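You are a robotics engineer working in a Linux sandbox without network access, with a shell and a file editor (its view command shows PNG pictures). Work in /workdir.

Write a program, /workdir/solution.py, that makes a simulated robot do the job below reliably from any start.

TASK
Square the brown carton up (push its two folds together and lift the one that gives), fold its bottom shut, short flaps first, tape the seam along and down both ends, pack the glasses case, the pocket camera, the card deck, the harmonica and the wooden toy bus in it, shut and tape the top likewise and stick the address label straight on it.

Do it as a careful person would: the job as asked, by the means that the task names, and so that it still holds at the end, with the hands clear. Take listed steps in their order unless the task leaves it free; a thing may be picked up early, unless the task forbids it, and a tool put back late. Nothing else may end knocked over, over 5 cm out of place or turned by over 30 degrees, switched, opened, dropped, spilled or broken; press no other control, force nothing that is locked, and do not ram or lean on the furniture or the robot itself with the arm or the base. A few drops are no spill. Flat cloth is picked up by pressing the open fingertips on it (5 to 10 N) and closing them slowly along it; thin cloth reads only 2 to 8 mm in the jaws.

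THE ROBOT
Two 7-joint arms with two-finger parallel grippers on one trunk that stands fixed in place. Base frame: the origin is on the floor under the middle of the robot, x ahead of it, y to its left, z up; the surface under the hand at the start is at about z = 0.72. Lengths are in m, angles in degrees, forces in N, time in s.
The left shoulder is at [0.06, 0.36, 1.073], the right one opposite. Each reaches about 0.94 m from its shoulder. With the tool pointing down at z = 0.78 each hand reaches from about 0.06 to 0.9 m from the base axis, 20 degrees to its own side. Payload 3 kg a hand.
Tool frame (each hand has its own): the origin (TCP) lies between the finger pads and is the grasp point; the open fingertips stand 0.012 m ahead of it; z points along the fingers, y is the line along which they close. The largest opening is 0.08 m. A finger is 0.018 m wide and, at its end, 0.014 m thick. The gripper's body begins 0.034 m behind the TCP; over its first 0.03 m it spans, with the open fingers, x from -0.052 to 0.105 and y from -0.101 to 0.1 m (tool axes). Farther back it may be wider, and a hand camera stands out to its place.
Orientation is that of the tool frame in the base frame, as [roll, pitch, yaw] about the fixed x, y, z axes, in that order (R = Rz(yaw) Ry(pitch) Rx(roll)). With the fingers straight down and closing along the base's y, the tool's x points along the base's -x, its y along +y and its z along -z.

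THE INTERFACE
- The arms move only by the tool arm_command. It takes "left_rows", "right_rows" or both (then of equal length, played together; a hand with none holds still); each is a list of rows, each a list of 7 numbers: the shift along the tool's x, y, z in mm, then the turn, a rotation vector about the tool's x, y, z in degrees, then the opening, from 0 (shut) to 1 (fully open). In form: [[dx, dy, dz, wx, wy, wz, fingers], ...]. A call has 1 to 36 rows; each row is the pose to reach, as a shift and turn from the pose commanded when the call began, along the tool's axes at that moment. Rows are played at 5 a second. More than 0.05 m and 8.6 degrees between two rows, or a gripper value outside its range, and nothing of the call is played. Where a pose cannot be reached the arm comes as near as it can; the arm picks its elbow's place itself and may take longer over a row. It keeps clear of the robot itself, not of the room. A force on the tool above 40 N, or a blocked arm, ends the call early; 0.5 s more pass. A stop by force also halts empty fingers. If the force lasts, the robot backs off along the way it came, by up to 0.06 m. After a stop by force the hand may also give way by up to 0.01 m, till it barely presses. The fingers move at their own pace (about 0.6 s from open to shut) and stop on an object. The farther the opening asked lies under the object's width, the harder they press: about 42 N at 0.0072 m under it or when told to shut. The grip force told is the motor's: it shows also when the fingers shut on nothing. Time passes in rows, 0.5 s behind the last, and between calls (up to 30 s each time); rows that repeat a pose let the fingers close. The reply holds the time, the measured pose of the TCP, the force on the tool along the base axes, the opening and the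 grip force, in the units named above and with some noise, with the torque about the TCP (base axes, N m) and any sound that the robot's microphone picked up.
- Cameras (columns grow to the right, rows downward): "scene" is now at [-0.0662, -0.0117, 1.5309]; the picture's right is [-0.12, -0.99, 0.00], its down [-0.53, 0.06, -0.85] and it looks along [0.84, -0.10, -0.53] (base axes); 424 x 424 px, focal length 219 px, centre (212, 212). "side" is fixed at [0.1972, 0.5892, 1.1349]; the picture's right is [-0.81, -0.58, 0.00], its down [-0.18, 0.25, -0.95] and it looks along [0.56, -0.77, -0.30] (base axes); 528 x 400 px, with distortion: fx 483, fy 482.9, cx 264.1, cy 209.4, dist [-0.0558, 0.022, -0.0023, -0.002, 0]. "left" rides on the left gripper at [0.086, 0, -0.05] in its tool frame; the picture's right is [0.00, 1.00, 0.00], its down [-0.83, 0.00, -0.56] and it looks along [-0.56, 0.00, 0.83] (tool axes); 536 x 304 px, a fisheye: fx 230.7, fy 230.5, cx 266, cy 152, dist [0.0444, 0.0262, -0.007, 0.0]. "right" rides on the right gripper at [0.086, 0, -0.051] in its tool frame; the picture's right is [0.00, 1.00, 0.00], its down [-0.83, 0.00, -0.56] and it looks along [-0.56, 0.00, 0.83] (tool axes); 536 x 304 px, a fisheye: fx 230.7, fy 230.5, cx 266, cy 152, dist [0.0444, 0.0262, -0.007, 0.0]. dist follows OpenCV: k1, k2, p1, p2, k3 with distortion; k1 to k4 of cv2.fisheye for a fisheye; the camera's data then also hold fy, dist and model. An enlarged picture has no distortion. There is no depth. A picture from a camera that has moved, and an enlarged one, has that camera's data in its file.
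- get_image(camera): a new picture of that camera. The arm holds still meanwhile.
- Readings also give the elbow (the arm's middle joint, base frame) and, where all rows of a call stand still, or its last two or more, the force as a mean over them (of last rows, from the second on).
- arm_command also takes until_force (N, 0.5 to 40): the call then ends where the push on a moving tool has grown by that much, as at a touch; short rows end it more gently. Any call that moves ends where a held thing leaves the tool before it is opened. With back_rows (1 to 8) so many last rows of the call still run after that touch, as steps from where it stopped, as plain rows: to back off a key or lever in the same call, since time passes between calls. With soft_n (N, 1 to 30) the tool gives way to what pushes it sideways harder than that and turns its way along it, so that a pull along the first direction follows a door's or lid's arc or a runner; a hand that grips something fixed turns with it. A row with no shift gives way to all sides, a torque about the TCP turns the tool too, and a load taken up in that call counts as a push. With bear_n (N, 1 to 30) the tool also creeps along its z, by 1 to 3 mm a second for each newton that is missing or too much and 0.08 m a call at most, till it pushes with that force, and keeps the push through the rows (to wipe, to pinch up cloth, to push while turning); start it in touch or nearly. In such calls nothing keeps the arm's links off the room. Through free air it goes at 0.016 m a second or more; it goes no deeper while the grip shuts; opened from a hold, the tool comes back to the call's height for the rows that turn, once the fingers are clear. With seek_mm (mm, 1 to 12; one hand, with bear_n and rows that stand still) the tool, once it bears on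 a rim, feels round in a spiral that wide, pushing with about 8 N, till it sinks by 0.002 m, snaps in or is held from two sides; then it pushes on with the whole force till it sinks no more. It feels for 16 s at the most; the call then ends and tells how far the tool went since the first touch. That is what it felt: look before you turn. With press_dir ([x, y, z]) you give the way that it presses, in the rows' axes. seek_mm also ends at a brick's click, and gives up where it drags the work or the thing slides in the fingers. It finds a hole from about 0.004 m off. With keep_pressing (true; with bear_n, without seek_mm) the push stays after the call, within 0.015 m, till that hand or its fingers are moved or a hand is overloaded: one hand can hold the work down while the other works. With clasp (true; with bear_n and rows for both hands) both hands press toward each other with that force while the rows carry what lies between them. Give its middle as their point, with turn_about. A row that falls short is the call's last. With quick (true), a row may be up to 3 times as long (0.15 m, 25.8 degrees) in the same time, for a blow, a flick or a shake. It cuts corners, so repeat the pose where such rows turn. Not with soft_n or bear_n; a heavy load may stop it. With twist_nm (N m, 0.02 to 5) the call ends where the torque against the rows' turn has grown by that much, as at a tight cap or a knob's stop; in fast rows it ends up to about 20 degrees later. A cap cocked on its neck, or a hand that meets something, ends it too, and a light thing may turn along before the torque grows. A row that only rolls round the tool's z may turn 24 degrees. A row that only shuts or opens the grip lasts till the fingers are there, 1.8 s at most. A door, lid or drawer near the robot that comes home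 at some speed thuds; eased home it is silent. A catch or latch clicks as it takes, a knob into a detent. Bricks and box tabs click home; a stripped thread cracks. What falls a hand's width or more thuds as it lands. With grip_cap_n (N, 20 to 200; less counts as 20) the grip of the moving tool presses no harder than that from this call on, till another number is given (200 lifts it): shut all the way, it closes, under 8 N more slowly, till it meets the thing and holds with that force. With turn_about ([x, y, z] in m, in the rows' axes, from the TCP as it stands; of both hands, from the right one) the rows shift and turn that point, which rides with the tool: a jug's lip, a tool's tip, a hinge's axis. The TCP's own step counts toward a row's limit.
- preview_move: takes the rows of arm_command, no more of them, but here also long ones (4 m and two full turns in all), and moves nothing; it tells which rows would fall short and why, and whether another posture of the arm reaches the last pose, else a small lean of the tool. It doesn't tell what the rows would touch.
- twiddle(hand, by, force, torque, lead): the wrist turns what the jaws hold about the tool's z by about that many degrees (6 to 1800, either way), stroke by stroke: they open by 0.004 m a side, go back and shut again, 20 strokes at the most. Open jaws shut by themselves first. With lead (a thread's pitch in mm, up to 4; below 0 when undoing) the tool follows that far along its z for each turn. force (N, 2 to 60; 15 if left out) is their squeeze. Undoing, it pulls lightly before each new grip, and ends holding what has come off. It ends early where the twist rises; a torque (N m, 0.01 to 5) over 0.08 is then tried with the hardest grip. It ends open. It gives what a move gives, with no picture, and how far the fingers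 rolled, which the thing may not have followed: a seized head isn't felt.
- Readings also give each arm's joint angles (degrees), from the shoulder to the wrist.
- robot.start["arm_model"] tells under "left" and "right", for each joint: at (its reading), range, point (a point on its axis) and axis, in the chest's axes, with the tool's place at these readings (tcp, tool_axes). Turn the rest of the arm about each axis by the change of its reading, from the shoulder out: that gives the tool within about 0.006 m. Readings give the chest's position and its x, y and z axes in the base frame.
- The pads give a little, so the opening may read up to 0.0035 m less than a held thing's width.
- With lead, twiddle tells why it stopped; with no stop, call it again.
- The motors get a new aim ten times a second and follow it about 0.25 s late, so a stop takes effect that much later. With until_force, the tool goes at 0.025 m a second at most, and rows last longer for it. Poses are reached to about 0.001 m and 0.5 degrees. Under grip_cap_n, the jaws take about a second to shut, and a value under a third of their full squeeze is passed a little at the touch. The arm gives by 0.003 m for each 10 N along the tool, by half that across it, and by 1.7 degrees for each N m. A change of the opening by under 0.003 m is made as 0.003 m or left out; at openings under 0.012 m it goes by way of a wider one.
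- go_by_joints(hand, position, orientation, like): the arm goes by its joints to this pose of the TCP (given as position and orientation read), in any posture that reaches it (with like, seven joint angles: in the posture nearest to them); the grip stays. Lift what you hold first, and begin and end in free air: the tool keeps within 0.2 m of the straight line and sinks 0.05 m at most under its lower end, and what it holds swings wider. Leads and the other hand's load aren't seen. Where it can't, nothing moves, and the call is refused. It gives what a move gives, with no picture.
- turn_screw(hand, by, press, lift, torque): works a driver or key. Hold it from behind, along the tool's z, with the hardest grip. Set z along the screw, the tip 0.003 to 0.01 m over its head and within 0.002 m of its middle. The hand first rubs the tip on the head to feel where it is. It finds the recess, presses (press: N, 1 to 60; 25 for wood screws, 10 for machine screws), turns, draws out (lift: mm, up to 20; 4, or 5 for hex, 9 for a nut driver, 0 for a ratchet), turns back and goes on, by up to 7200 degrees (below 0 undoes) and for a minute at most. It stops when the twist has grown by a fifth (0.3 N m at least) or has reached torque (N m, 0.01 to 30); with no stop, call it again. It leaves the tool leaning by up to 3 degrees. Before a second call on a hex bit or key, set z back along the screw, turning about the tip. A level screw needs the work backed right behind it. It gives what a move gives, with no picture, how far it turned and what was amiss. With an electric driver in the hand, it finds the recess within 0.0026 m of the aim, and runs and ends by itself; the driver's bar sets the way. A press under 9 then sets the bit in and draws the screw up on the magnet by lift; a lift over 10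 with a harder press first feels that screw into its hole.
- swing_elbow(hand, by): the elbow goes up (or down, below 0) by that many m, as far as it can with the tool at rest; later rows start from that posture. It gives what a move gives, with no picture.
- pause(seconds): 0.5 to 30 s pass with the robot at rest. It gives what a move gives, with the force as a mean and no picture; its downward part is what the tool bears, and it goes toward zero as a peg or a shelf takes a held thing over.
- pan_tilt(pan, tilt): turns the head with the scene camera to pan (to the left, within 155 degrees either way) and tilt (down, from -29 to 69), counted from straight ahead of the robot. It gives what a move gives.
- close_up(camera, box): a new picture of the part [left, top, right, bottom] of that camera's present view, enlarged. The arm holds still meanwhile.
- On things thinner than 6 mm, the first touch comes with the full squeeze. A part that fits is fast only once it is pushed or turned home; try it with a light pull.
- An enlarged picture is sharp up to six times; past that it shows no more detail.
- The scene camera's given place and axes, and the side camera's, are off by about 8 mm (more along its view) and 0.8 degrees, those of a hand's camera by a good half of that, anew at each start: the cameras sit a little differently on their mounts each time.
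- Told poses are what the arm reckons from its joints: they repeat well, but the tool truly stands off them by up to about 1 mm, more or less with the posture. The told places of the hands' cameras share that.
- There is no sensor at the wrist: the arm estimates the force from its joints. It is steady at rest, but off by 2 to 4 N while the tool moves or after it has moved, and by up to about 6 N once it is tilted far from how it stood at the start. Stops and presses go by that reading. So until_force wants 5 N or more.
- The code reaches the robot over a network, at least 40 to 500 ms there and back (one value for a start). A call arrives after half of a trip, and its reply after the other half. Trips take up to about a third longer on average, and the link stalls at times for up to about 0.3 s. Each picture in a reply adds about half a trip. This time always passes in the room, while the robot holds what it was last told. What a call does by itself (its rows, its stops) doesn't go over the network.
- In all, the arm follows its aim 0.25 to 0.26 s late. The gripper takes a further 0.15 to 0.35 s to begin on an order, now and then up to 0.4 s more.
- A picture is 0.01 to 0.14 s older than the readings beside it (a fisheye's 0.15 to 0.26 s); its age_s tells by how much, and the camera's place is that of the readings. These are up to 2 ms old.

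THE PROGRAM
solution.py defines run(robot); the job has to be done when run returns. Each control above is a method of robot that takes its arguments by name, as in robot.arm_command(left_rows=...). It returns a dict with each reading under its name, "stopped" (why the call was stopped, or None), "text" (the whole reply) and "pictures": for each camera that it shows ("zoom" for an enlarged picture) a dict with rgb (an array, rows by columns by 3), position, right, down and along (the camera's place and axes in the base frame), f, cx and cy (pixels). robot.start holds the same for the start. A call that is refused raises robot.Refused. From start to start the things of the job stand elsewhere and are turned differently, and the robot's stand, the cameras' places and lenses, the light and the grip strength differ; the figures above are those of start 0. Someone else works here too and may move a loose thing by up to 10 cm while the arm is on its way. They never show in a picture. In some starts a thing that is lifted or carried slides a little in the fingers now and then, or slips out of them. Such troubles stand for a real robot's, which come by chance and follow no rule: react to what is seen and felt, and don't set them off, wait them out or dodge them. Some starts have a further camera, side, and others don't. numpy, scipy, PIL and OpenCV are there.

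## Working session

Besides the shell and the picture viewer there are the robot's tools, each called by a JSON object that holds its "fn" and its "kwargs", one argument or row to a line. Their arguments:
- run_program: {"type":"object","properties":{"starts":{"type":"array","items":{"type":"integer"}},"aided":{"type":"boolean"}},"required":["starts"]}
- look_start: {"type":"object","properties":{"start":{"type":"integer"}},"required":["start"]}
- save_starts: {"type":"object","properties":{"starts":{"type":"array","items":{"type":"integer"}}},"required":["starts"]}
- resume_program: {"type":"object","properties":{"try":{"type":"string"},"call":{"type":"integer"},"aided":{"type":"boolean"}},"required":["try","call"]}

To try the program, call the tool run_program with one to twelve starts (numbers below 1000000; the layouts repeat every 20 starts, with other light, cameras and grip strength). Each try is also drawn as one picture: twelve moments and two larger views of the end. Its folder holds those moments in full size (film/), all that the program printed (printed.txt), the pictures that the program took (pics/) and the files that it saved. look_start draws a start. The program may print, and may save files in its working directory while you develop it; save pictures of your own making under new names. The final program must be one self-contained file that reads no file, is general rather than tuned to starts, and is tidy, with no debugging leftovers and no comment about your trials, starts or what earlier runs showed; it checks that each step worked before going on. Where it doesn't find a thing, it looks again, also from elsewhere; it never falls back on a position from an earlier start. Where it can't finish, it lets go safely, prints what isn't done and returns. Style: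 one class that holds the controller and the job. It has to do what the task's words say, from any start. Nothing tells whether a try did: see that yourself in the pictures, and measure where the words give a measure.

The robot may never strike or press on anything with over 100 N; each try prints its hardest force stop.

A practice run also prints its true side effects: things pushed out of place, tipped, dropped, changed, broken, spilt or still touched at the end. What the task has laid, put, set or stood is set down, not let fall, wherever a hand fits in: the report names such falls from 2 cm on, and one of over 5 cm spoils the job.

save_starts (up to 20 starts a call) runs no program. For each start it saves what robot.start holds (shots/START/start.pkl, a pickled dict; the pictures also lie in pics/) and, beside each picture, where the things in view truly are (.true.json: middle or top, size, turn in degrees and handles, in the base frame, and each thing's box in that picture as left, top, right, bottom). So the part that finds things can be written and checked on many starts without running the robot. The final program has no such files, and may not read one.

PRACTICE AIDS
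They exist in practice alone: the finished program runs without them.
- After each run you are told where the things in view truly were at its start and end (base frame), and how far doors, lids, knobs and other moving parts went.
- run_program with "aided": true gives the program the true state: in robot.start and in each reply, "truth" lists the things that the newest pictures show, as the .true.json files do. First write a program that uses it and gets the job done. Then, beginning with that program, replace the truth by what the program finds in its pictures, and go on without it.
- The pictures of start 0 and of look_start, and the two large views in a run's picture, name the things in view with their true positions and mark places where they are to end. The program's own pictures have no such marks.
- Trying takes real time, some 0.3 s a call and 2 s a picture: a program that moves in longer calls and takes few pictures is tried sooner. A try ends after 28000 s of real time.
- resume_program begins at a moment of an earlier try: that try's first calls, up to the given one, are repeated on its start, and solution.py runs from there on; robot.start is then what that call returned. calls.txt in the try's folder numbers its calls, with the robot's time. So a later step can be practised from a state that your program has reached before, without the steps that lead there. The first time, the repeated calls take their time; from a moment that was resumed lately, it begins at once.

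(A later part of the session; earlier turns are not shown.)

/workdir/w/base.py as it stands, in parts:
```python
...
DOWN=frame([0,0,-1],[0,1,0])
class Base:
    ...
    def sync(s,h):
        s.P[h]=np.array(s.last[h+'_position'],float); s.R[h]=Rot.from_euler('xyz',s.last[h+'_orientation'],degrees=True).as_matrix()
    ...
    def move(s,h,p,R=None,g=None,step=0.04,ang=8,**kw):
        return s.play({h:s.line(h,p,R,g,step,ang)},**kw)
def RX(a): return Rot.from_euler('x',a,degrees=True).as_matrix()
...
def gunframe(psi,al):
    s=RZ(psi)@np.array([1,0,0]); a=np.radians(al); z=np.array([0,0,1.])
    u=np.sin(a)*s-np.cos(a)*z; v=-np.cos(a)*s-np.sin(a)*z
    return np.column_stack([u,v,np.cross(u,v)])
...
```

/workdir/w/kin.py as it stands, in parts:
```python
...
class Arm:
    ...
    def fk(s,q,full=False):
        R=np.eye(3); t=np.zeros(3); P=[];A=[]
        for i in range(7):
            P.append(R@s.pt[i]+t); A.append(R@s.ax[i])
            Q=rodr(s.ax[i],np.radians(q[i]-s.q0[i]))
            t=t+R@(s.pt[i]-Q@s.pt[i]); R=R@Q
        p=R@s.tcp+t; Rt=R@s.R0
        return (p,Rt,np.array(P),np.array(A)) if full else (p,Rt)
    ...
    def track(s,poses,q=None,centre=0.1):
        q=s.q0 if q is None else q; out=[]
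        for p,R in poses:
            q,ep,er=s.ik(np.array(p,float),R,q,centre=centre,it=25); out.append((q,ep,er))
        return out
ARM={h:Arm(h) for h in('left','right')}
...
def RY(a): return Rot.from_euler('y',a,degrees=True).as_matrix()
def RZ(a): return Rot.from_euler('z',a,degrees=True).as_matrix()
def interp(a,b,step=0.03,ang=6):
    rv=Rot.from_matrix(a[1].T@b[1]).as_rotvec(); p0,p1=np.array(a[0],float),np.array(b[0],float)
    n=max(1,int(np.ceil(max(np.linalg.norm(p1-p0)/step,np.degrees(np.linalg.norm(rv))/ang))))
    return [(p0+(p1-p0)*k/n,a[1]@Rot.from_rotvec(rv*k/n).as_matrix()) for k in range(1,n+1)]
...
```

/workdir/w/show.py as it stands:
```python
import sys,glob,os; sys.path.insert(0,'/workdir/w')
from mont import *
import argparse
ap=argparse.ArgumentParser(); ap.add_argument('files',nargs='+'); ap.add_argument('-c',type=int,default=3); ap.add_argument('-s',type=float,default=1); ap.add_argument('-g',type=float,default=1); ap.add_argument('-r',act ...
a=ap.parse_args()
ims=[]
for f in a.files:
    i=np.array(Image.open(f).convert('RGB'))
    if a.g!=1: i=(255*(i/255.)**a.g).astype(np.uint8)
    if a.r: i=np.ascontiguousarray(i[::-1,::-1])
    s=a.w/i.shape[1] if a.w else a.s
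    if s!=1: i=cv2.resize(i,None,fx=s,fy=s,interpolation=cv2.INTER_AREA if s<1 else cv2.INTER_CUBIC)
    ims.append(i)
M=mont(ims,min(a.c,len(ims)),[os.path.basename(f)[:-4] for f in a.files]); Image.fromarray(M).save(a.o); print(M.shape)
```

```bash
cd /workdir; cut -c1-260 runs/015_start1/printed.txt | head -30; ls runs/015_start1/pics | grep zoom; cat runs/015_start1/calls.txt | sed -n '49,90p'
```

```text
r t=48.9 p=[0.6681, -0.2058, 0.8808] F=[-1.1, -2.0, 0.0] T=[0.05, -0.25, -0.03] gap=0.0000 q=[32, 37, -10, 95, -32, 68, -49]
babofl=0 batofl=0 bawa=112.5 lebofl=0 lewa=67.5 ribofl=-0 ritofl=-0 riwa=67.5 | [0.705, -0.161, 0.731] yaw -91.0 tilt 0
F=[-0.5, -2.0, 0.1] T=[0.09, -0.2, 0.03] =85.8 ribofl=-0 ritofl=-0 riwa=85.8 | [0.705, -0.161, 0.731] yaw -91.0 tilt 0
F=[0.1, -1.9, 2.5] T=[0.13, 0.01, 0.14] =99.7 ribofl=-0 ritofl=-0 riwa=99.7 | [0.704, -0.156, 0.731] yaw -91.0 tilt 0
F=[0.6, -2.6, 1.0] T=[0.09, 0.04, 0.25] =117.3 ribofl=-0 ritofl=-0 riwa=117.3 | [0.704, -0.155, 0.731] yaw -91.0 tilt 0
F=[0.2, -1.8, 2.1] T=[-0.03, -0.05, 0.22] =133.7 ribofl=-0 ritofl=-0 riwa=133.7 | [0.704, -0.155, 0.731] yaw -91.0 tilt 0
babofl=0 bawa=99 lebofl=0 letofl=0 lewa=81 ribofl=-0 ritofl=-0 riwa=81 | [0.704, -0.155, 0.731] yaw -91.0 tilt 0
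F=[0.1, -2.1, 1.2] T=[0.06, -0.15, -0.01] =97.4 ribofl=-0 ritofl=-0 riwa=97.4 | [0.704, -0.155, 0.731] yaw -91.0 tilt 0
F=[0.0, -2.4, 1.9] T=[0.06, -0.03, 0.06] =115.2 ribofl=-0 ritofl=-0 riwa=115.2 | [0.704, -0.153, 0.731] yaw -91.0 tilt 0
F=[0.6, -1.8, 1.1] T=[0.03, 0.02, 0.14] =134 ribofl=-0 ritofl=-0 riwa=134 | [0.704, -0.153, 0.731] yaw -91.0 tilt 0
NOTE stopped in row 6 (right hand): the force on the tool passed its limit at 54 N (the readings are from after the stop); the commanded pose is now the measured one
F=[0.1, -0.6, 3.2] T=[-0.08, 0.07, 0.17] =135 ribofl=0 ritofl=0 riwa=135 | [0.707, -0.143, 0.731] yaw -91.0 tilt 0
NOTE stopped in row 2 (right hand): the force on the tool passed its limit at 62 N (the readings are from after the stop); the commanded pose is now the measured one
babofl=0 bawa=64.6 lebofl=0 lewa=115.4 ribofl=0 ritofl=0 riwa=115.4 | [0.708, -0.142, 0.731] yaw -91.0 tilt 0
F=[0.2, -0.9, 1.6] T=[-0.02, 0.04, 0.06] =125.9 ribofl=0 ritofl=0 riwa=125.9 | [0.707, -0.14, 0.731] yaw -92.0 tilt 0
F=[-0.6, -4.8, 8.7] T=[0.03, -0.02, 0.16] =135 ribofl=0 ritofl=0 riwa=135 | [0.707, -0.134, 0.731] yaw -92.0 tilt 0
NOTE stopped in row 6 (right hand): the force on the tool passed its limit at 42 N (the readings are from after the stop); the commanded pose is now the measured one
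F=[-0.3, -0.6, 1.1] T=[-0.01, 0.0, 0.22] =134.5 ribofl=0 ritofl=0 riwa=134.5 | [0.711, -0.125, 0.731] yaw -92.0 tilt 0
NOTE stopped in row 3 (right hand): the force on the tool passed its limit at 48 N (the readings are from after the stop); the commanded pose is now the measured one
F=[-0.4, -2.0, 3.2] T=[-0.09, 0.02, 0.11] =135 ribofl=0 ritofl=0 riwa=135 | [0.713, -0.12, 0.731] yaw -92.0 tilt 0
Traceback (most recent call last):
  File "solution.py", line 107, in run
    b.play({'right':back}); b.move('right',b.P['right']+[0,-0.04,0.03]); robot.pause(seconds=1)
    ~~~~~~^^^^^^^^^^^^^^^^
  File "solution.py", line 32, in play
    s.last=s.r.arm_command(**{h+'_rows':s.rows(h,p[i:i+36]) for h,p in paths.items()},**kw)
059_zoom.json
059_zoom.png
079_zoom.json
079_zoom.png
096_zoom.json
096_zoom.png
113_zoom.json
113_zoom.png
49 48.9 s close_up
50 79.6 s pause
51 82.2 s arm_command
52 84.5 s arm_command
53 86.1 s pause
54 86.2 s get_image
55 87.6 s arm_command
56 89.0 s arm_command
57 91.2 s arm_command
58 91.3 s get_image
59 93.6 s arm_command
60 93.7 s get_image
61 96.0 s arm_command
62 96.0 s get_image
63 98.1 s arm_command
64 98.2 s get_image
65 98.4 s get_image
66 98.5 s close_up
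67 102.6 s arm_command
68 103.6 s arm_command
69 105.2 s pause
70 105.3 s get_image
71 106.2 s arm_command
72 107.8 s arm_command
73 110.0 s arm_command
74 110.1 s get_image
75 112.3 s arm_command
76 112.4 s get_image
77 114.7 s arm_command
78 114.8 s get_image
79 116.7 s arm_command
80 116.8 s get_image
81 116.9 s get_image
82 117.1 s close_up
83 118.1 s arm_command
84 119.1 s arm_command
85 120.7 s pause
86 120.8 s get_image
87 123.2 s arm_command
88 125.7 s arm_command
89 128.6 s arm_command
90 128.7 s get_image
```

```bash
cd /workdir
cd w; python -c "
from kin import *
for h in ARM:
    A=ARM[h]; print(A.rng.tolist(),A.q0); print(np.round(A.pt,3)); print(np.round(A.ax,2)); print(A.tcp)
"; cd ..; sed -n '/^def run/,$p' runs/011_start1/solution.py; cut -c1-250 runs/011_start1/printed.txt | head -30; python w/show.py start0/pics/000_scene.png start0/pics/000_side.png start0/pics/000_right.png start0/pics/000_left.png -c 2 -w 800
```

```text
[[-164.0, 164.0], [-99.0, 99.0], [-164.0, 164.0], [6.0, 174.0], [-164.0, 164.0], [-33.0, 179.0], [-209.0, 119.0]] [ 16.82 -12.53   6.51 134.07   1.66  58.41  22.32]
[[ 0.06   0.36   1.073]
 [ 0.06   0.36   1.073]
 [-0.006  0.38   1.382]
 [ 0.068  0.348  1.399]
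 [ 0.41   0.205  1.268]
 [ 0.41   0.205  1.268]
 [ 0.491  0.172  1.161]]
[[ 0.    0.   -1.  ]
 [ 0.29  0.96  0.  ]
 [ 0.21 -0.06 -0.98]
 [ 0.39  0.92  0.02]
 [-0.79  0.32  0.52]
 [ 0.38  0.93 -0.  ]
 [ 0.    0.    1.  ]]
[0.4912 0.1716 1.0612]
[[-164.0, 164.0], [-99.0, 99.0], [-164.0, 164.0], [6.0, 174.0], [-164.0, 164.0], [-33.0, 179.0], [-209.0, 119.0]] [  0.49 -14.61   1.36 139.28   0.38  55.26   1.59]
[[ 0.06  -0.36   1.073]
 [ 0.06  -0.36   1.073]
 [-0.02  -0.361  1.379]
 [ 0.06  -0.358  1.4  ]
 [ 0.423 -0.348  1.249]
 [ 0.423 -0.348  1.249]
 [ 0.511 -0.345  1.142]]
[[ 0.    0.    1.  ]
 [-0.01  1.    0.  ]
 [-0.25 -0.    0.97]
 [-0.03  1.   -0.01]
 [ 0.82  0.02 -0.57]
 [-0.03  1.   -0.  ]
 [ 0.   -0.   -1.  ]]
[ 0.5109 -0.3452  1.0421]
def run(robot):
    b=Base(robot)
    robot.pan_tilt(pan=-15,tilt=45)
    TG=RY(-20)@DOWN; P=np.array([0.68,-0.622,0.756]); tcpG=P-[0.870,-0.656,0.758]
    b.move('right',P+[-0.02,0,0.1],TG,0.7); robot.get_image(camera='right')
    b.move('right',P+[0,0,0.012],step=0.02); r=b.move('right',P,step=0.002,until_force=6); print(rd(r,'right'))
    b.move('right',P,g=0.0); print(rd(robot.pause(seconds=1),'right')); zoom(robot,'side',P,0.25)
    b.move('right',P+[0,0,0.04],step=0.01); r=robot.get_image(camera='right'); print(things(r).get('red tape gun'))
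    b.move('right',[0.68,-0.6,0.95]); r=robot.get_image(camera='right'); print(things(r).get('red tape gun'))
    def gun(roller,al,psi=180):
        G=gunframe(psi,al); return np.array(roller)+G@tcpG,G@TG
    b.move('right',*gun([0.78,-0.25,0.88],-45)); b.move('right',*gun([0.78,-0.20,0.80],-20))
    r=robot.get_image(camera='side'); print(things(r).get('red tape gun'),b.P['right'])
    b.move('left',[0.66,-0.03,0.85],RZ(-90)@DOWN,0.0); b.move('left',[0.66,-0.03,0.752],step=0.02); r=b.move('left',[0.66,-0.03,0.743],step=0.002); print(FR(r,'left'))
    zoom(robot,'side',[0.78,-0.2,0.80],0.15); zoom(robot,'scene',[0.75,-0.2,0.88],0.35)
    b.move('right',*gun([0.78,-0.20,0.765],-20),step=0.01)
    z=0.765; f0=robot.pause(seconds=1)['right_mean force'][2]
    while z>0.735:
        z-=0.002; b.move('right',*gun([0.78,-0.20,z],-20)); r=robot.pause(seconds=0.6); print('%.3f'%z,FR(r))
        if r['right_mean force'][2]-f0>6: break
    for x in (0.775,0.77,0.76,0.74,0.70):
        r=b.move('right',*gun([x,-0.20,z],-20),step=0.005); r=robot.pause(seconds=0.6); print(x,FR(r),FR(r,'left'))
    zoom(robot,'side',[0.74,-0.2,0.76],0.2)
    for dz in (0.005,0.01,0.02,0.04):
        r=b.move('right',*gun([x,-0.20,z+dz],-20),step=0.005); r=robot.pause(seconds=0.6); print('up',dz,FR(r))
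    zoom(robot,'side',[0.74,-0.2,0.76],0.2)
r t=8.0 p=[0.6794, -0.6222, 0.7575] F=[-1.0, 0.9, 5.1] T=[-0.2, 0.55, 0.06] gap=0.0562 q=[-25, 45, 4, 107, 25, 10, -47]
r t=11.5 p=[0.68, -0.6222, 0.7577] F=[-0.9, -1.6, 3.6] T=[0.12, 0.23, 0.04] gap=0.0218 q=[-25, 45, 4, 107, 25, 10, -47]
{'name': 'red tape gun', 'centre': [0.729, -0.605, 0.796], 'size': [0.307, 0.125, 0.058], 'yaw': 0.0, 'tilt': 0, 'foot_top_z': [0.766, 0.827], 'handles': [[0.635, -0.622, 0.796]]}
{'name': 'red tape gun', 'centre': [0.729, -0.582, 0.951], 'size': [0.307, 0.125, 0.058], 'yaw': 0.0, 'tilt': 1, 'foot_top_z': [0.92, 0.983], 'handles': [[0.635, -0.6, 0.95]]}
{'name': 'red tape gun', 'centre': [0.78, -0.199, 0.95], 'size': [0.307, 0.125, 0.058], 'yaw': -3.0, 'tilt': 89, 'foot_top_z': [0.784, 1.116], 'handles': [[0.732, -0.197, 1.032]]} [ 0.74696572 -0.198       0.99017028]
F=[-6.6, 4.5, 14.9] T=[-0.07, -0.02, 0.01]
0.763 F=[2.91, -0.05, -3.55] T=[-0.03, 0.29, 0.43]
0.761 F=[2.32, 0.34, -3.1] T=[0.07, 0.32, 0.3]
0.759 F=[3.45, 0.06, -2.99] T=[-0.04, 0.31, 0.53]
0.757 F=[2.8, -0.24, -4.51] T=[0.12, 0.39, 0.39]
0.755 F=[3.55, 0.46, -3.84] T=[0.07, 0.42, 0.56]
0.753 F=[3.24, 1.03, 0.24] T=[0.05, 0.25, 0.63]
0.751 F=[2.05, 0.96, 4.48] T=[0.02, 0.21, 0.54]
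0.775 F=[2.53, -0.54, 2.75] T=[0.21, 0.19, 0.3] F=[-1.38, 1.22, 12.85] T=[-0.09, -0.05, 0.04]
0.77 F=[4.06, 0.53, 2.96] T=[0.29, 0.11, 0.4] F=[-1.29, 1.17, 12.81] T=[-0.1, -0.05, 0.04]
0.76 F=[4.92, -0.41, 2.38] T=[0.38, 0.07, 0.45] F=[-1.16, 1.1, 12.76] T=[-0.09, -0.05, 0.05]
0.74 F=[4.11, -0.9, 4.1] T=[0.37, 0.01, 0.37] F=[-0.99, 1.06, 12.67] T=[-0.09, -0.05, 0.08]
0.7 F=[4.93, 0.39, 2.83] T=[0.47, 0.07, 0.37] F=[-0.93, 0.87, 12.61] T=[-0.08, -0.07, 0.06]
up 0.005 F=[4.5, -0.64, -4.83] T=[0.31, 0.39, 0.42]
up 0.01 F=[3.45, 0.65, -6.22] T=[0.27, 0.41, 0.3]
up 0.02 F=[2.61, 0.84, -6.55] T=[0.29, 0.33, 0.14]
up 0.04 F=[2.88, -0.18, -5.67] T=[0.16, 0.33, 0.24]
(1600, 1600, 3)
```

View /workdir/w/v.png

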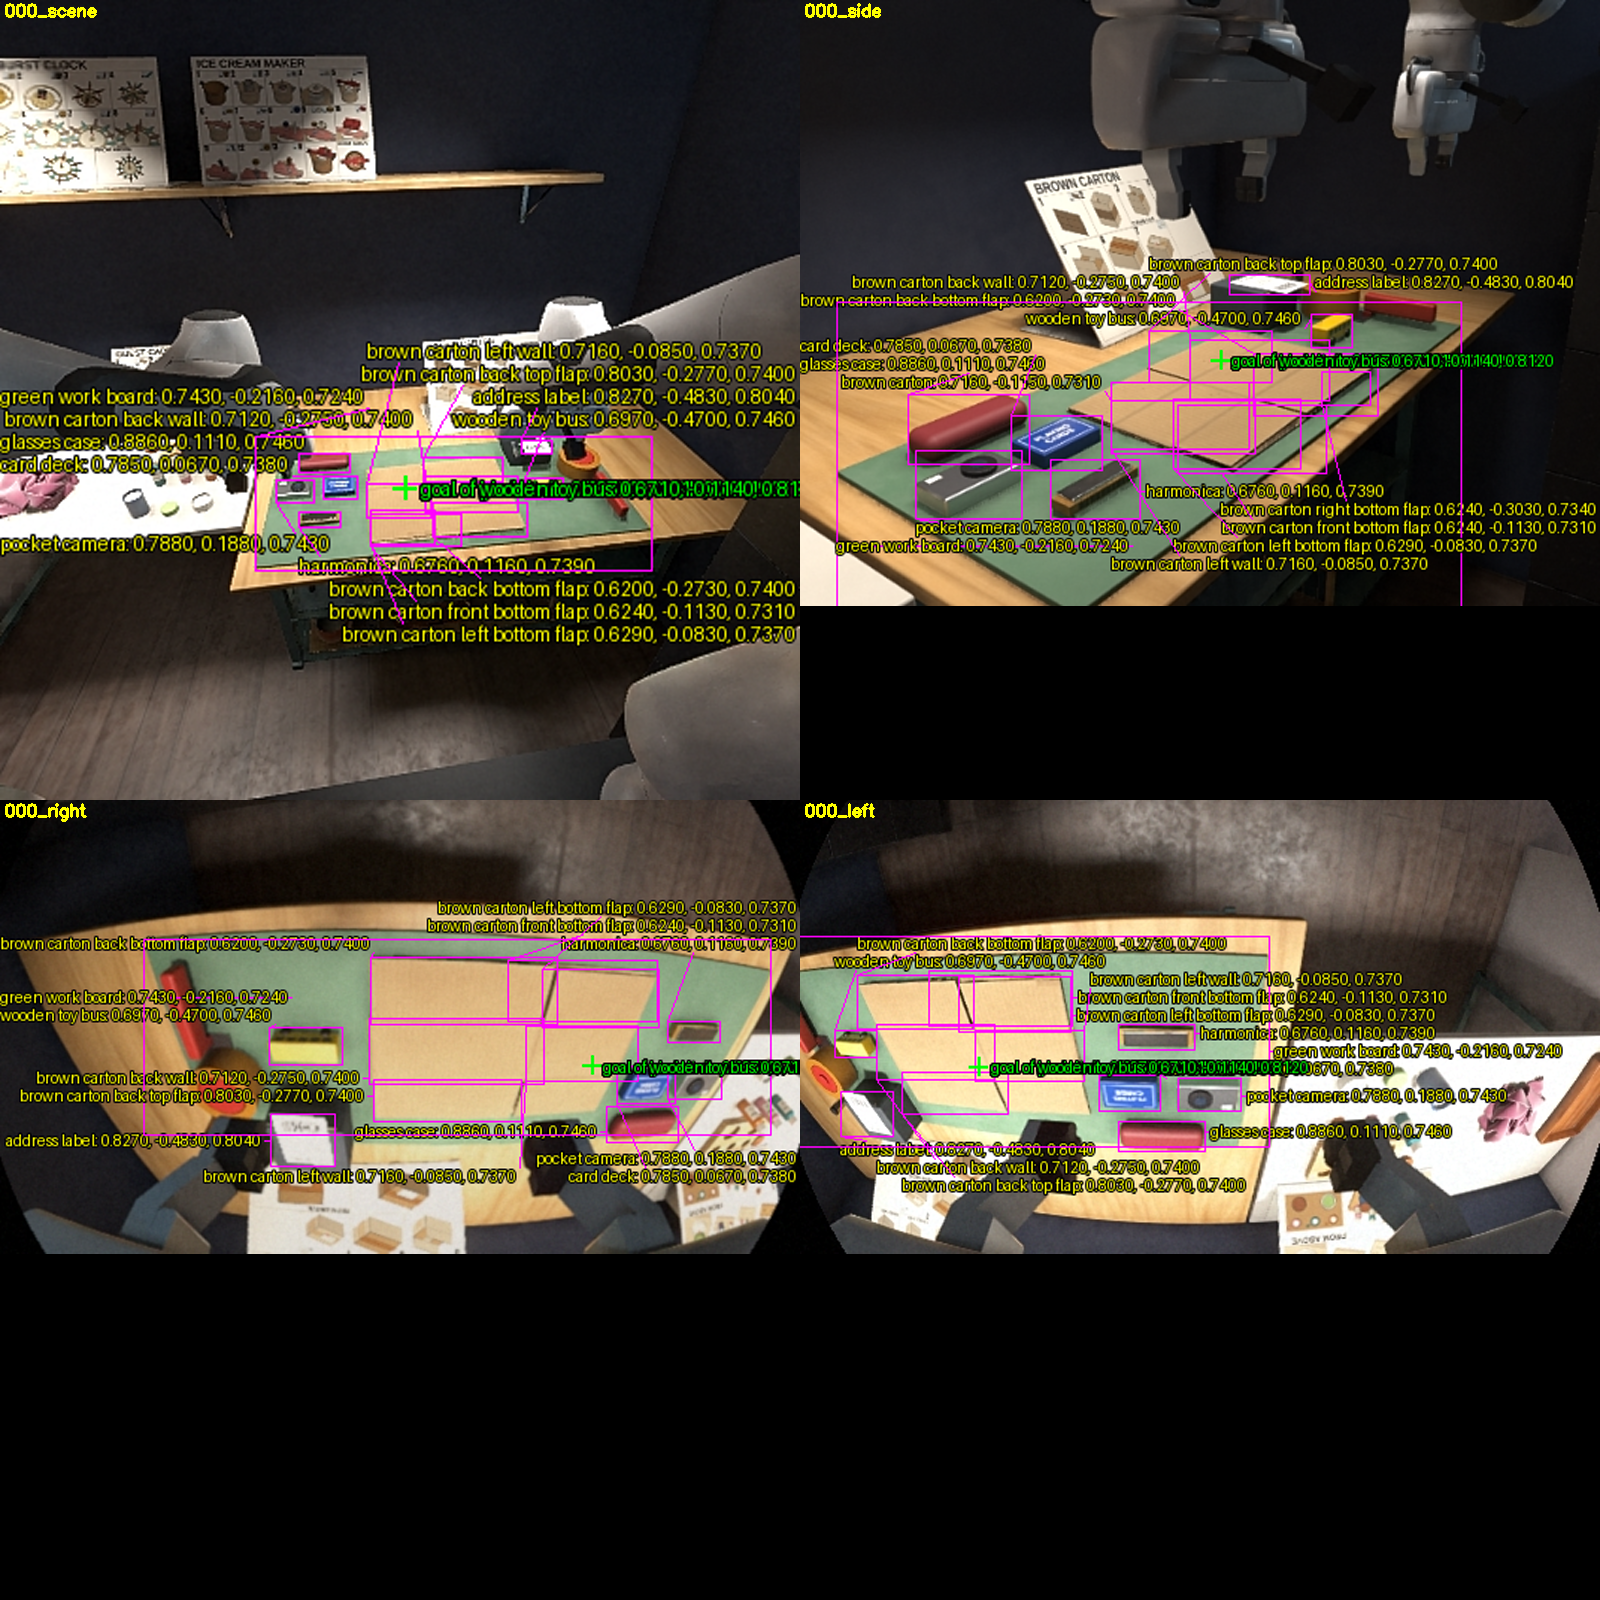

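```bash
cd /workdir/w; cat > k1.py <<'EOF'
from kin import *
import sys
TG=RY(-20)@DOWN; P=np.array([0.68,-0.622,0.7575]); tcpG=P-[0.870,-0.656,0.758]
A=ARM['right']
def keys(c,top,psi):
    s=RZ(psi)@[1,0,0]; out=[]
    for a,dz,al in ((-.14,-.055,10),(-.124,0,10),(-.11,.011,10),(0,.011,-20),(.11,.011,-52),(.124,0,-52),(.124,-.055,-52),(.14,-.055,-35)):
        G=gunframe(psi,al); out.append((np.array([*c,top+dz])+s*a+G@tcpG,G@TG))
    return out
def run(c,top,psi,v=False):
    q=A.track(interp(A.fk(A.q0),(P+[0,0,.15],TG)),A.q0)[-1][0]
    K=keys(c,top,psi); cur=A.fk(q); Q=[];E=[]
    for i,k in enumerate(K):
        o=A.track(interp(cur,k),q); q=o[-1][0]; cur=k
        o=o if i else o[-1:]
        Q+=[x[0] for x in o]; E+=[x[1] for x in o]
        if v: print(np.round(k[0],3),np.round(q),np.round(A.fk(q,True)[2][3],2))
    Q=np.array(Q); m=np.minimum(Q-A.rng[:,0],A.rng[:,1]-Q).min(0)
    return max(E),m,np.abs(np.diff(Q,axis=0)).max(),Q[:,3].min(),np.abs(Q[:,5]).min()
if __name__=='__main__':
  for psi in (90,110,130,150,170):
    for c in ((.68,-.12),(.70,-.2),(.76,-.15)):
        for top in (.913,.833):
            e,m,d,q4,q6=run(c,top,psi); print(psi,c,top,'err %.0f'%(e*1e3),'margin',np.round(m).astype(int),'maxstep %.0f q4min %.0f |q6|min %.0f'%(d,q4,q6))
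EOF
python k1.py
```

```text
90 (0.68, -0.12) 0.913 err 26 margin [ 61  32  79  35 122   3  35] maxstep 30 q4min 88 |q6|min 1
90 (0.68, -0.12) 0.833 err 47 margin [ 64  26  84  36 115   3  33] maxstep 28 q4min 85 |q6|min 2
90 (0.7, -0.2) 0.913 err 26 margin [ 65  29  79  38 124   3   8] maxstep 63 q4min 100 |q6|min 1
90 (0.7, -0.2) 0.833 err 31 margin [ 67  21  84  38 122   3   3] maxstep 68 q4min 98 |q6|min 1
90 (0.76, -0.15) 0.913 err 21 margin [ 77  30  86  50 122   3  24] maxstep 31 q4min 76 |q6|min 1
90 (0.76, -0.15) 0.833 err 39 margin [ 78  23  87  52 116   3  15] maxstep 52 q4min 73 |q6|min 0
110 (0.68, -0.12) 0.913 err 0 margin [56 27 81 60  4  8 34] maxstep 61 q4min 87 |q6|min 2
110 (0.68, -0.12) 0.833 err 0 margin [57 15 83 55  3 11 28] maxstep 47 q4min 85 |q6|min 1
110 (0.7, -0.2) 0.913 err 0 margin [55 14 78 57  3 28 41] maxstep 53 q4min 103 |q6|min 0
110 (0.7, -0.2) 0.833 err 0 margin [55  3 82 53  3 29 38] maxstep 63 q4min 99 |q6|min 0
110 (0.76, -0.15) 0.913 err 0 margin [70 23 88 75  7 14 37] maxstep 24 q4min 81 |q6|min 1
110 (0.76, -0.15) 0.833 err 0 margin [69 10 86 71  4 17 32] maxstep 31 q4min 77 |q6|min 0
130 (0.68, -0.12) 0.913 err 0 margin [35  8 75 48  3 46 46] maxstep 71 q4min 100 |q6|min 13
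130 (0.68, -0.12) 0.833 err 10 margin [35  3 78 45  3 48 42] maxstep 70 q4min 98 |q6|min 15
130 (0.7, -0.2) 0.913 err 4 margin [103   3  68  38   3  51  43] maxstep 58 q4min 94 |q6|min 18
130 (0.7, -0.2) 0.833 err 18 margin [35  3 78 38  3 58 44] maxstep 96 q4min 93 |q6|min 25
130 (0.76, -0.15) 0.913 err 1 margin [47  3 77 55  3 45 36] maxstep 36 q4min 79 |q6|min 12
130 (0.76, -0.15) 0.833 err 14 margin [47  3 77 53  3 52 45] maxstep 50 q4min 77 |q6|min 19
150 (0.68, -0.12) 0.913 err 11 margin [121  23  75  25   3  61  37] maxstep 28 q4min 78 |q6|min 28
150 (0.68, -0.12) 0.833 err 22 margin [40 51  3 26  3 67 45] maxstep 68 q4min 78 |q6|min 34
150 (0.7, -0.2) 0.913 err 1 margin [144  53 111  20   3  68  35] maxstep 21 q4min 70 |q6|min 35
150 (0.7, -0.2) 0.833 err 3 margin [104  46  81  20   3  68  42] maxstep 45 q4min 69 |q6|min 35
150 (0.76, -0.15) 0.913 err 3 margin [103  32 135  31   3  63  23] maxstep 50 q4min 37 |q6|min 30
150 (0.76, -0.15) 0.833 err 5 margin [ 96  25 109  28   3  66  28] maxstep 63 q4min 34 |q6|min 33
170 (0.68, -0.12) 0.913 err 0 margin [149  32 149  14  31  83  27] maxstep 15 q4min 35 |q6|min 50
170 (0.68, -0.12) 0.833 err 0 margin [159  25 142  14  28  86  31] maxstep 14 q4min 34 |q6|min 53
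170 (0.7, -0.2) 0.913 err 20 margin [65 20 46 17 52 44 15] maxstep 23 q4min 23 |q6|min 11
170 (0.7, -0.2) 0.833 err 18 margin [70 12 59 16 50 60 21] maxstep 20 q4min 23 |q6|min 27
170 (0.76, -0.15) 0.913 err 289 margin [147  11  97   3  75  77  11] maxstep 38 q4min 9 |q6|min 69
170 (0.76, -0.15) 0.833 err 288 margin [145   3  90   3  14  77  16] maxstep 45 q4min 9 |q6|min 64
```

```bash
cd /workdir; ls runs/00[2-9]*/pics/*zoom.png runs/01[0-3]*/pics/*zoom.png | tr '\n' ' '; ls w pics
```

```text
runs/002_start0/pics/001_zoom.png runs/002_start0/pics/002_zoom.png runs/002_start0/pics/003_zoom.png runs/002_start0/pics/004_zoom.png runs/002_start0/pics/008_zoom.png runs/002_start0/pics/012_zoom.png runs/002_start0/pics/015_zoom.png runs/003_start1/pics/003_zoom.png runs/003_start1/pics/004_zoom.png runs/003_start1/pics/005_zoom.png runs/003_start1/pics/006_zoom.png runs/003_start1/pics/010_zoom.png runs/003_start1/pics/013_zoom.png runs/003_start1/pics/016_zoom.png runs/003_start1/pics/022_zoom.png runs/003_start1/pics/023_zoom.png runs/004_start1/pics/003_zoom.png runs/004_start1/pics/007_zoom.png runs/004_start1/pics/023_zoom.png runs/004_start1/pics/025_zoom.png runs/004_start1/pics/027_zoom.png runs/004_start1/pics/030_zoom.png runs/004_start1/pics/032_zoom.png runs/004_start1/pics/035_zoom.png runs/004_start1/pics/037_zoom.png runs/005_start1/pics/006_zoom.png runs/005_start1/pics/008_zoom.png runs/005_start1/pics/011_zoom.png runs/005_start1/pics/013_zoom.png runs/005_start1/pics/017_zoom.png runs/005_start1/pics/019_zoom.png runs/005_start1/pics/023_zoom.png runs/006_start1/pics/030_zoom.png runs/007_start1/pics/005_zoom.png runs/007_start1/pics/007_zoom.png runs/007_start1/pics/011_zoom.png runs/007_start1/pics/013_zoom.png runs/007_start1/pics/066_zoom.png runs/008_start1/pics/042_zoom.png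 runs/011_start1/pics/011_zoom.png runs/011_start1/pics/025_zoom.png runs/011_start1/pics/027_zoom.png runs/011_start1/pics/060_zoom.png runs/011_start1/pics/072_zoom.png runs/012_start1/pics/073_zoom.png runs/012_start1/pics/075_zoom.png runs/012_start1/pics/078_zoom.png runs/012_start1/pics/084_zoom.png runs/012_start1/pics/093_zoom.png runs/012_start1/pics/098_zoom.png runs/012_start1/pics/104_zoom.png runs/012_start1/pics/108_zoom.png runs/013_start1/pics/074_zoom.png runs/013_start1/pics/101_zoom.png runs/013_start1/pics/110_zoom.png runs/013_start1/pics/154_zoom.png runs/013_start1/pics/163_zoom.png runs/013_start1/pics/187_zoom.png runs/013_start1/pics/195_zoom.png pics:

w:
base.py
k1.py
kin.py
m_left_a.png
m_left_b.png
m_right_a.png
m_right_b.png
m_scene.png
mont.py
show.py
v.png
vis.py
```

```bash
cd /workdir; python w/show.py runs/003_start1/pics/{003,010,013}_zoom.png runs/005_start1/pics/{006,011,013}_zoom.png runs/011_start1/pics/{025,027,072}_zoom.png -c 3 -w 520
```

```text
(1560, 1560, 3)
```

View /workdir/w/v.png

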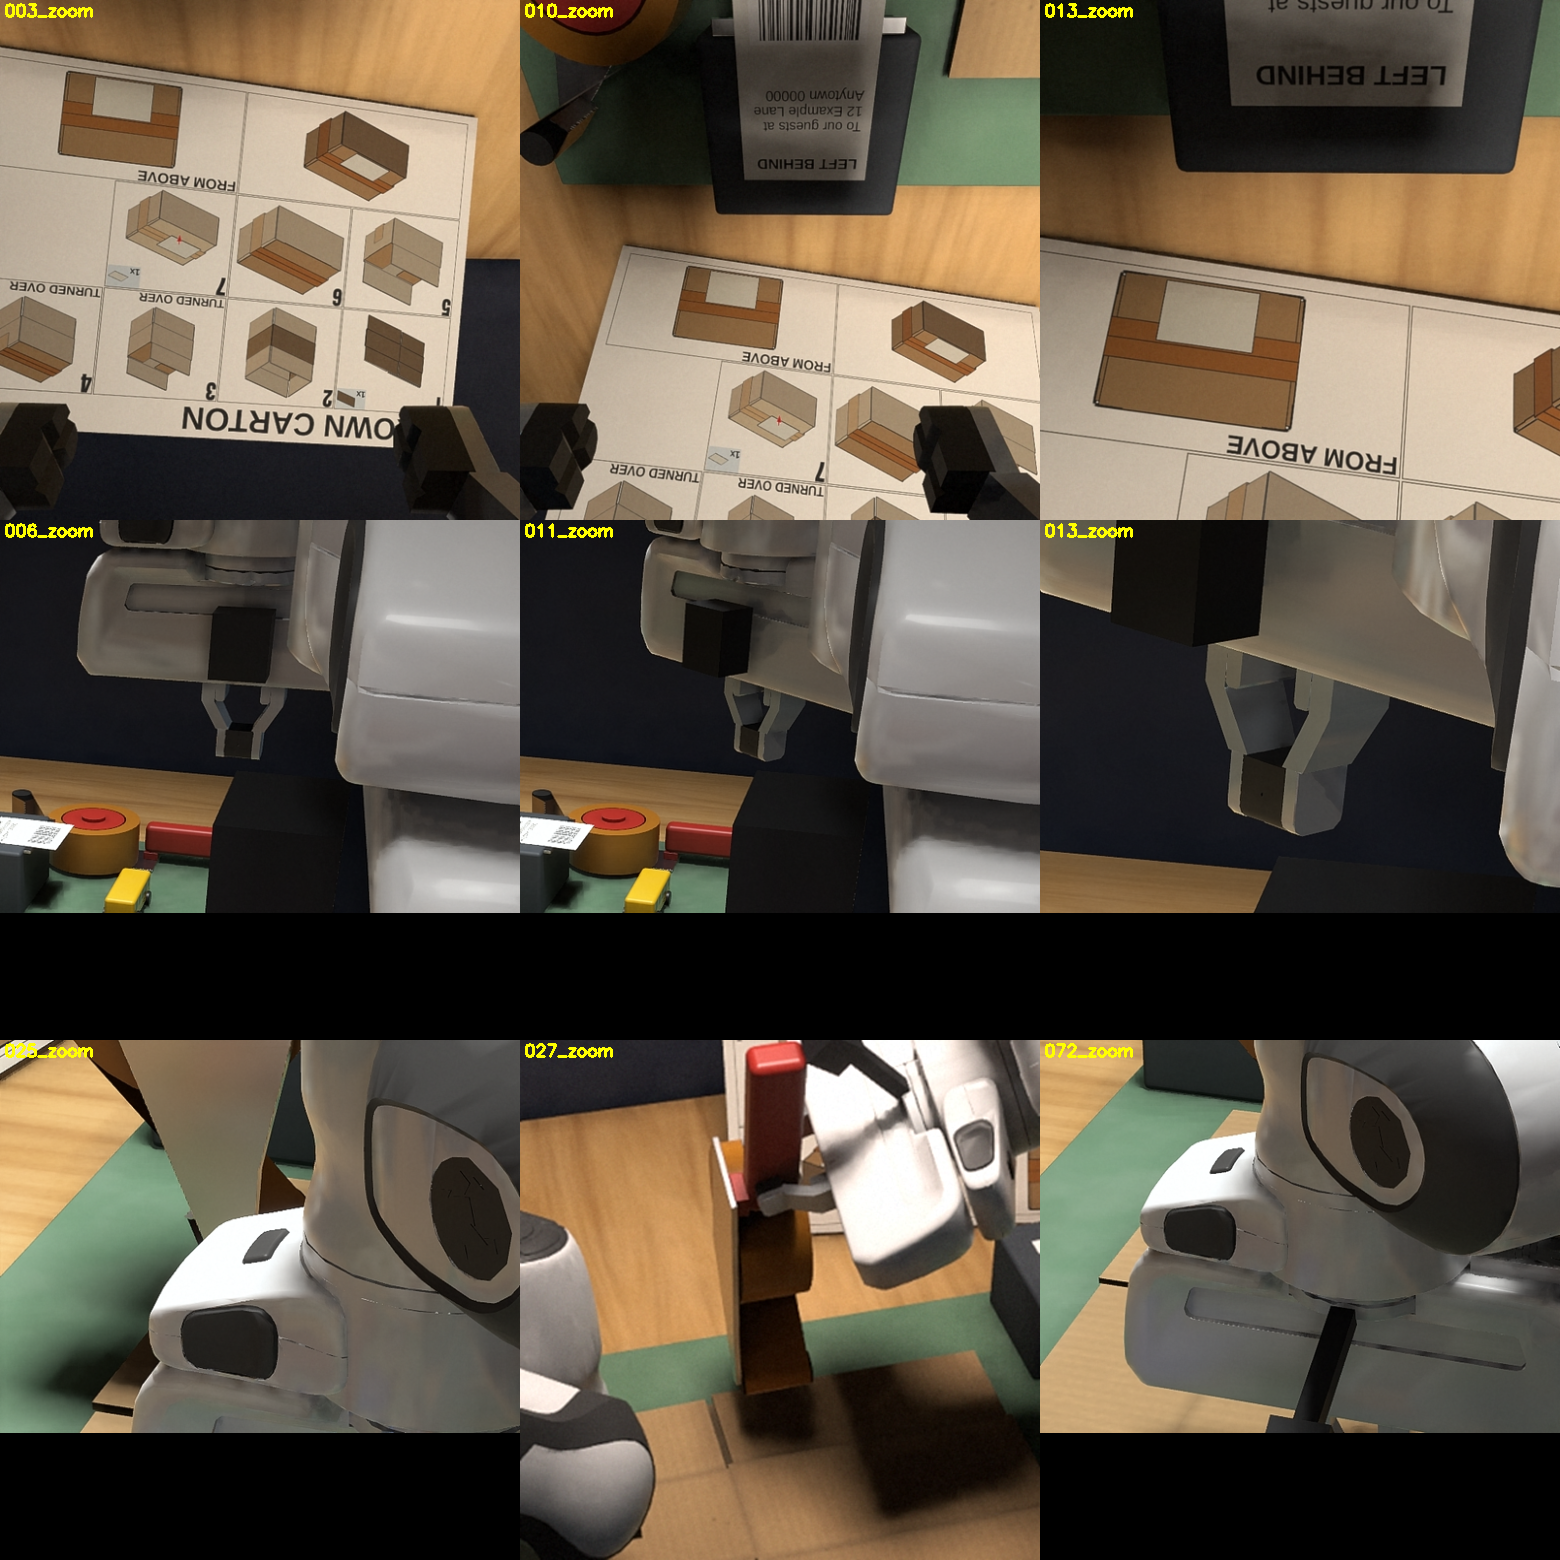

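```bash
cd /workdir
cat w/base.py > solution.py; cat >> solution.py <<'EOF'
def run(robot):
    b=Base(robot)
    b.move('left',[0.55,0.3,1.05])
    def touch(name,R,z0,g=0.0):
        b.move('right',[0.66,-0.12,0.7415+z0+0.05],R,g); b.move('right',[0.66,-0.12,0.7415+z0],step=0.02)
        f0=robot.pause(seconds=0.6)['right_mean force'][2]
        r=b.move('right',[0.66,-0.12,0.745],step=0.002,until_force=6); r=robot.pause(seconds=0.6); b.last=r
        print(name,'h=%.4f'%(r['right_position'][2]-0.7415),'dF=%.1f'%(r['right_mean force'][2]-f0),r['right_torque'],[int(q) for q in r['right_joint angles']])
        b.sync('right'); b.move('right',b.P['right']+[0,0,0.05])
    touch('down',RZ(-90)@DOWN,0.03)
    for a in (50,65,80): touch('noncam %d'%a,RX(a)@RZ(-90)@DOWN,0.065)
    for a in (45,): touch('side %d'%a,RX(a)@DOWN,0.06)
    for a in (30,): touch('side %d'%a,RX(a)@DOWN,0.04)
    for a in (30,): touch('side open %d'%a,RX(a)@DOWN,0.06,1.0)
    for a in (40,55,70): touch('cam %d'%a,RX(a)@RZ(90)@DOWN,0.1)
EOF
```

```text
(no output)
```

{"fn": "run_program", "kwargs": {
  "starts": [1]
}}

```text
start 1: the program ran to its end; ended at 114 s after 62 calls; force stops 0; side effects: none; picture: runs/016_start1/film.png
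truly, at the start (base frame, m): brown carton middle [0.705, -0.11, 0.731], turned -90.0 degrees; glasses case middle [0.87, 0.12, 0.746], turned -90.0 degrees; brown carton inside top [0.66, -0.11, 0.812], turned -90.0 degrees; pocket camera middle [0.77, 0.195, 0.743], turned -90.0 degrees; card deck middle [0.77, 0.074, 0.738], turned -90.0 degrees; harmonica middle [0.66, 0.12, 0.739], turned -90.0 degrees; wooden toy bus middle [0.695, -0.465, 0.746], turned -90.0 degrees; address label middle [0.825, -0.475, 0.804], turned -90.0 degrees; brown carton back bottom flap middle [0.614, -0.27, 0.74], turned to 0.0 degrees (shut 90.0, open 0.0); brown carton front bottom flap middle [0.614, -0.11, 0.731], turned to 0.0 degrees (shut 90.0, open 0.0); brown carton left bottom flap middle [0.618, -0.08, 0.737], turned to 0.0 degrees (shut 90.0, open 0.0); brown carton back wall middle [0.705, -0.27, 0.74], turned to 178.0 degrees (shut 90.0, open 0.0); brown carton left wall middle [0.705, -0.08, 0.737], turned to 2.0 degrees (shut 90.0, open 0.0); green work board middle [0.735, -0.21, 0.724], turned -90.0 degrees; brown carton back top flap middle [0.796, -0.27, 0.74], turned to 0.0 degrees (shut 90.0, open 0.0); brown carton left top flap middle [0.792, -0.08, 0.737], turned to 0.0 degrees (shut 90.0, open 0.0)
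truly, at the end (base frame, m): brown carton middle [0.704, -0.111, 0.731], turned -90.0 degrees; glasses case middle [0.87, 0.12, 0.746], turned -90.0 degrees; brown carton inside top [0.66, -0.111, 0.812], turned -90.0 degrees; pocket camera middle [0.77, 0.195, 0.743], turned -90.0 degrees; card deck middle [0.77, 0.074, 0.738], turned -90.0 degrees; harmonica middle [0.66, 0.12, 0.739], turned -90.0 degrees; wooden toy bus middle [0.695, -0.465, 0.746], turned -90.0 degrees; address label middle [0.825, -0.475, 0.804], turned -90.0 degrees; brown carton left bottom flap middle [0.617, -0.081, 0.737], turned to 0.0 degrees (shut 90.0, open 0.0); brown carton left wall middle [0.704, -0.081, 0.737], turned to 2.0 degrees (shut 90.0, open 0.0); brown carton front bottom flap middle [0.613, -0.111, 0.731], turned to 0.0 degrees (shut 90.0, open 0.0); green work board middle [0.735, -0.21, 0.724], turned -90.0 degrees; brown carton left top flap middle [0.792, -0.08, 0.737], turned to 0.0 degrees (shut 90.0, open 0.0); brown carton front top flap middle [0.796, -0.11, 0.731], turned to 0.0 degrees (shut 90.0, open 0.0); brown carton back wall middle [0.705, -0.271, 0.74], turned to 178.0 degrees (shut 90.0, open 0.0); brown carton back bottom flap middle [0.614, -0.271, 0.74], turned to 0.1 degrees (shut 90.0, open 0.0)
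truly, parts that move: brown carton back bottom flap turns from 90 (shut) to 0 (open) degrees: 0 at the start, 0 to 0.1 on the way, 0.1 at the end; brown carton front bottom flap turns from 90 (shut) to 0 (open) degrees: 0 at the start, 0 to 0 on the way, 0 at the end; brown carton left bottom flap turns from 90 (shut) to 0 (open) degrees: 0 at the start, 0 to 0 on the way, 0 at the end; brown carton back wall turns from 90 (shut) to 0 (open) degrees: 178 at the start, 178 to 178 on the way, 178 at the end; brown carton left wall turns from 90 (shut) to 0 (open) degrees: 2 at the start, 2 to 2 on the way, 2 at the end; brown carton back top flap turns from 90 (shut) to 0 (open) degrees: 0 at the start, 0 to 0 on the way, 0 at the end; brown carton left top flap turns from 90 (shut) to 0 (open) degrees: 0 at the start, 0 to 0 on the way, 0 at the end; brown carton front top flap turns from 90 (shut) to 0 (open) degrees: 0 at the start, 0 to 0 on the way, 0 at the end
 as far along as the tool got
down h=0.0119 dF=0.8 [0.02, -0.02, 0.11] [26, 45, -4, 102, 6, 33, 108]
NOTE stopped in row 29 (right hand): the force on the tool changed by as much as was asked; the commanded pose now lies on the row's line, as far along as the tool got
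noncam 50 h=0.0138 dF=1.5 [-0.01, 0.13, 0.22] [-13, 52, 30, 103, 52, 34, 49]
NOTE stopped in row 21 (right hand): the force on the tool changed by as much as was asked; the commanded pose now lies on the row's line, as far along as the tool got
noncam 65 h=0.0285 dF=1.9 [-0.06, 0.25, 0.41] [-20, 56, 34, 102, 59, 44, 40]
NOTE stopped in row 13 (right hand): the force on the tool changed by as much as was asked; the commanded pose now lies on the row's line, as far along as the tool got
noncam 80 h=0.0436 dF=3.1 [-0.08, 0.17, 0.26] [-26, 62, 37, 99, 62, 55, 34]
NOTE stopped in row 12 (right hand): the force on the tool changed by as much as was asked; the commanded pose now lies on the row's line, as far along as the tool got
side 45 h=0.0422 dF=-1.8 [-0.1, 0.16, 0.18] [-19, 50, 37, 107, 36, 28, -27]
NOTE stopped in row 15 (right hand): the force on the tool changed by as much as was asked; the commanded pose now lies on the row's line, as far along as the tool got
side 30 h=0.0173 dF=1.1 [-0.26, 0.35, 0.2] [-6, 47, 26, 107, 25, 24, -12]
NOTE stopped in row 14 (right hand): the force on the tool changed by as much as was asked; the commanded pose now lies on the row's line, as far along as the tool got
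side open 30 h=0.0377 dF=2.1 [-0.13, 0.19, 0.14] [-7, 45, 26, 108, 25, 25, -11]
NOTE stopped in row 6 (right hand): the force on the tool changed by as much as was asked; the commanded pose now lies on the row's line, as far along as the tool got
cam 40 h=0.0235 dF=0.3 [-0.11, 0.18, 0.18] [-27, 59, 45, 108, 5, 21, -94]
NOTE stopped in row 28 (right hand): the force on the tool changed by as much as was asked; the commanded pose now lies on the row's line, as far along as the tool got
cam 55 h=0.0499 dF=1.2 [-0.34, 0.25, 0.43] [-39, 68, 56, 109, 8, 25, -104]
NOTE the right forearm leant on something, up to 59 N / stopped in row 2 (right hand): the arm was blocked; the commanded pose is now the measured one
NOTE the right forearm leant on something, up to 12 N
NOTE stopped in row 17 (right hand): the force on the tool changed by as much as was asked; the commanded pose now lies on the row's line, as far along as the tool got
cam 70 h=0.0713 dF=0.8 [-0.1, 0.23, 0.4] [-46, 75, 62, 109, 10, 28, -110]
```

```bash
cd /workdir; grep -v NOTE runs/016_start1/printed.txt
```

```text
down h=0.0119 dF=0.8 [0.02, -0.02, 0.11] [26, 45, -4, 102, 6, 33, 108]
noncam 50 h=0.0138 dF=1.5 [-0.01, 0.13, 0.22] [-13, 52, 30, 103, 52, 34, 49]
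noncam 65 h=0.0285 dF=1.9 [-0.06, 0.25, 0.41] [-20, 56, 34, 102, 59, 44, 40]
noncam 80 h=0.0436 dF=3.1 [-0.08, 0.17, 0.26] [-26, 62, 37, 99, 62, 55, 34]
side 45 h=0.0422 dF=-1.8 [-0.1, 0.16, 0.18] [-19, 50, 37, 107, 36, 28, -27]
side 30 h=0.0173 dF=1.1 [-0.26, 0.35, 0.2] [-6, 47, 26, 107, 25, 24, -12]
side open 30 h=0.0377 dF=2.1 [-0.13, 0.19, 0.14] [-7, 45, 26, 108, 25, 25, -11]
cam 40 h=0.0235 dF=0.3 [-0.11, 0.18, 0.18] [-27, 59, 45, 108, 5, 21, -94]
cam 55 h=0.0499 dF=1.2 [-0.34, 0.25, 0.43] [-39, 68, 56, 109, 8, 25, -104]
cam 70 h=0.0713 dF=0.8 [-0.1, 0.23, 0.4] [-46, 75, 62, 109, 10, 28, -110]
```

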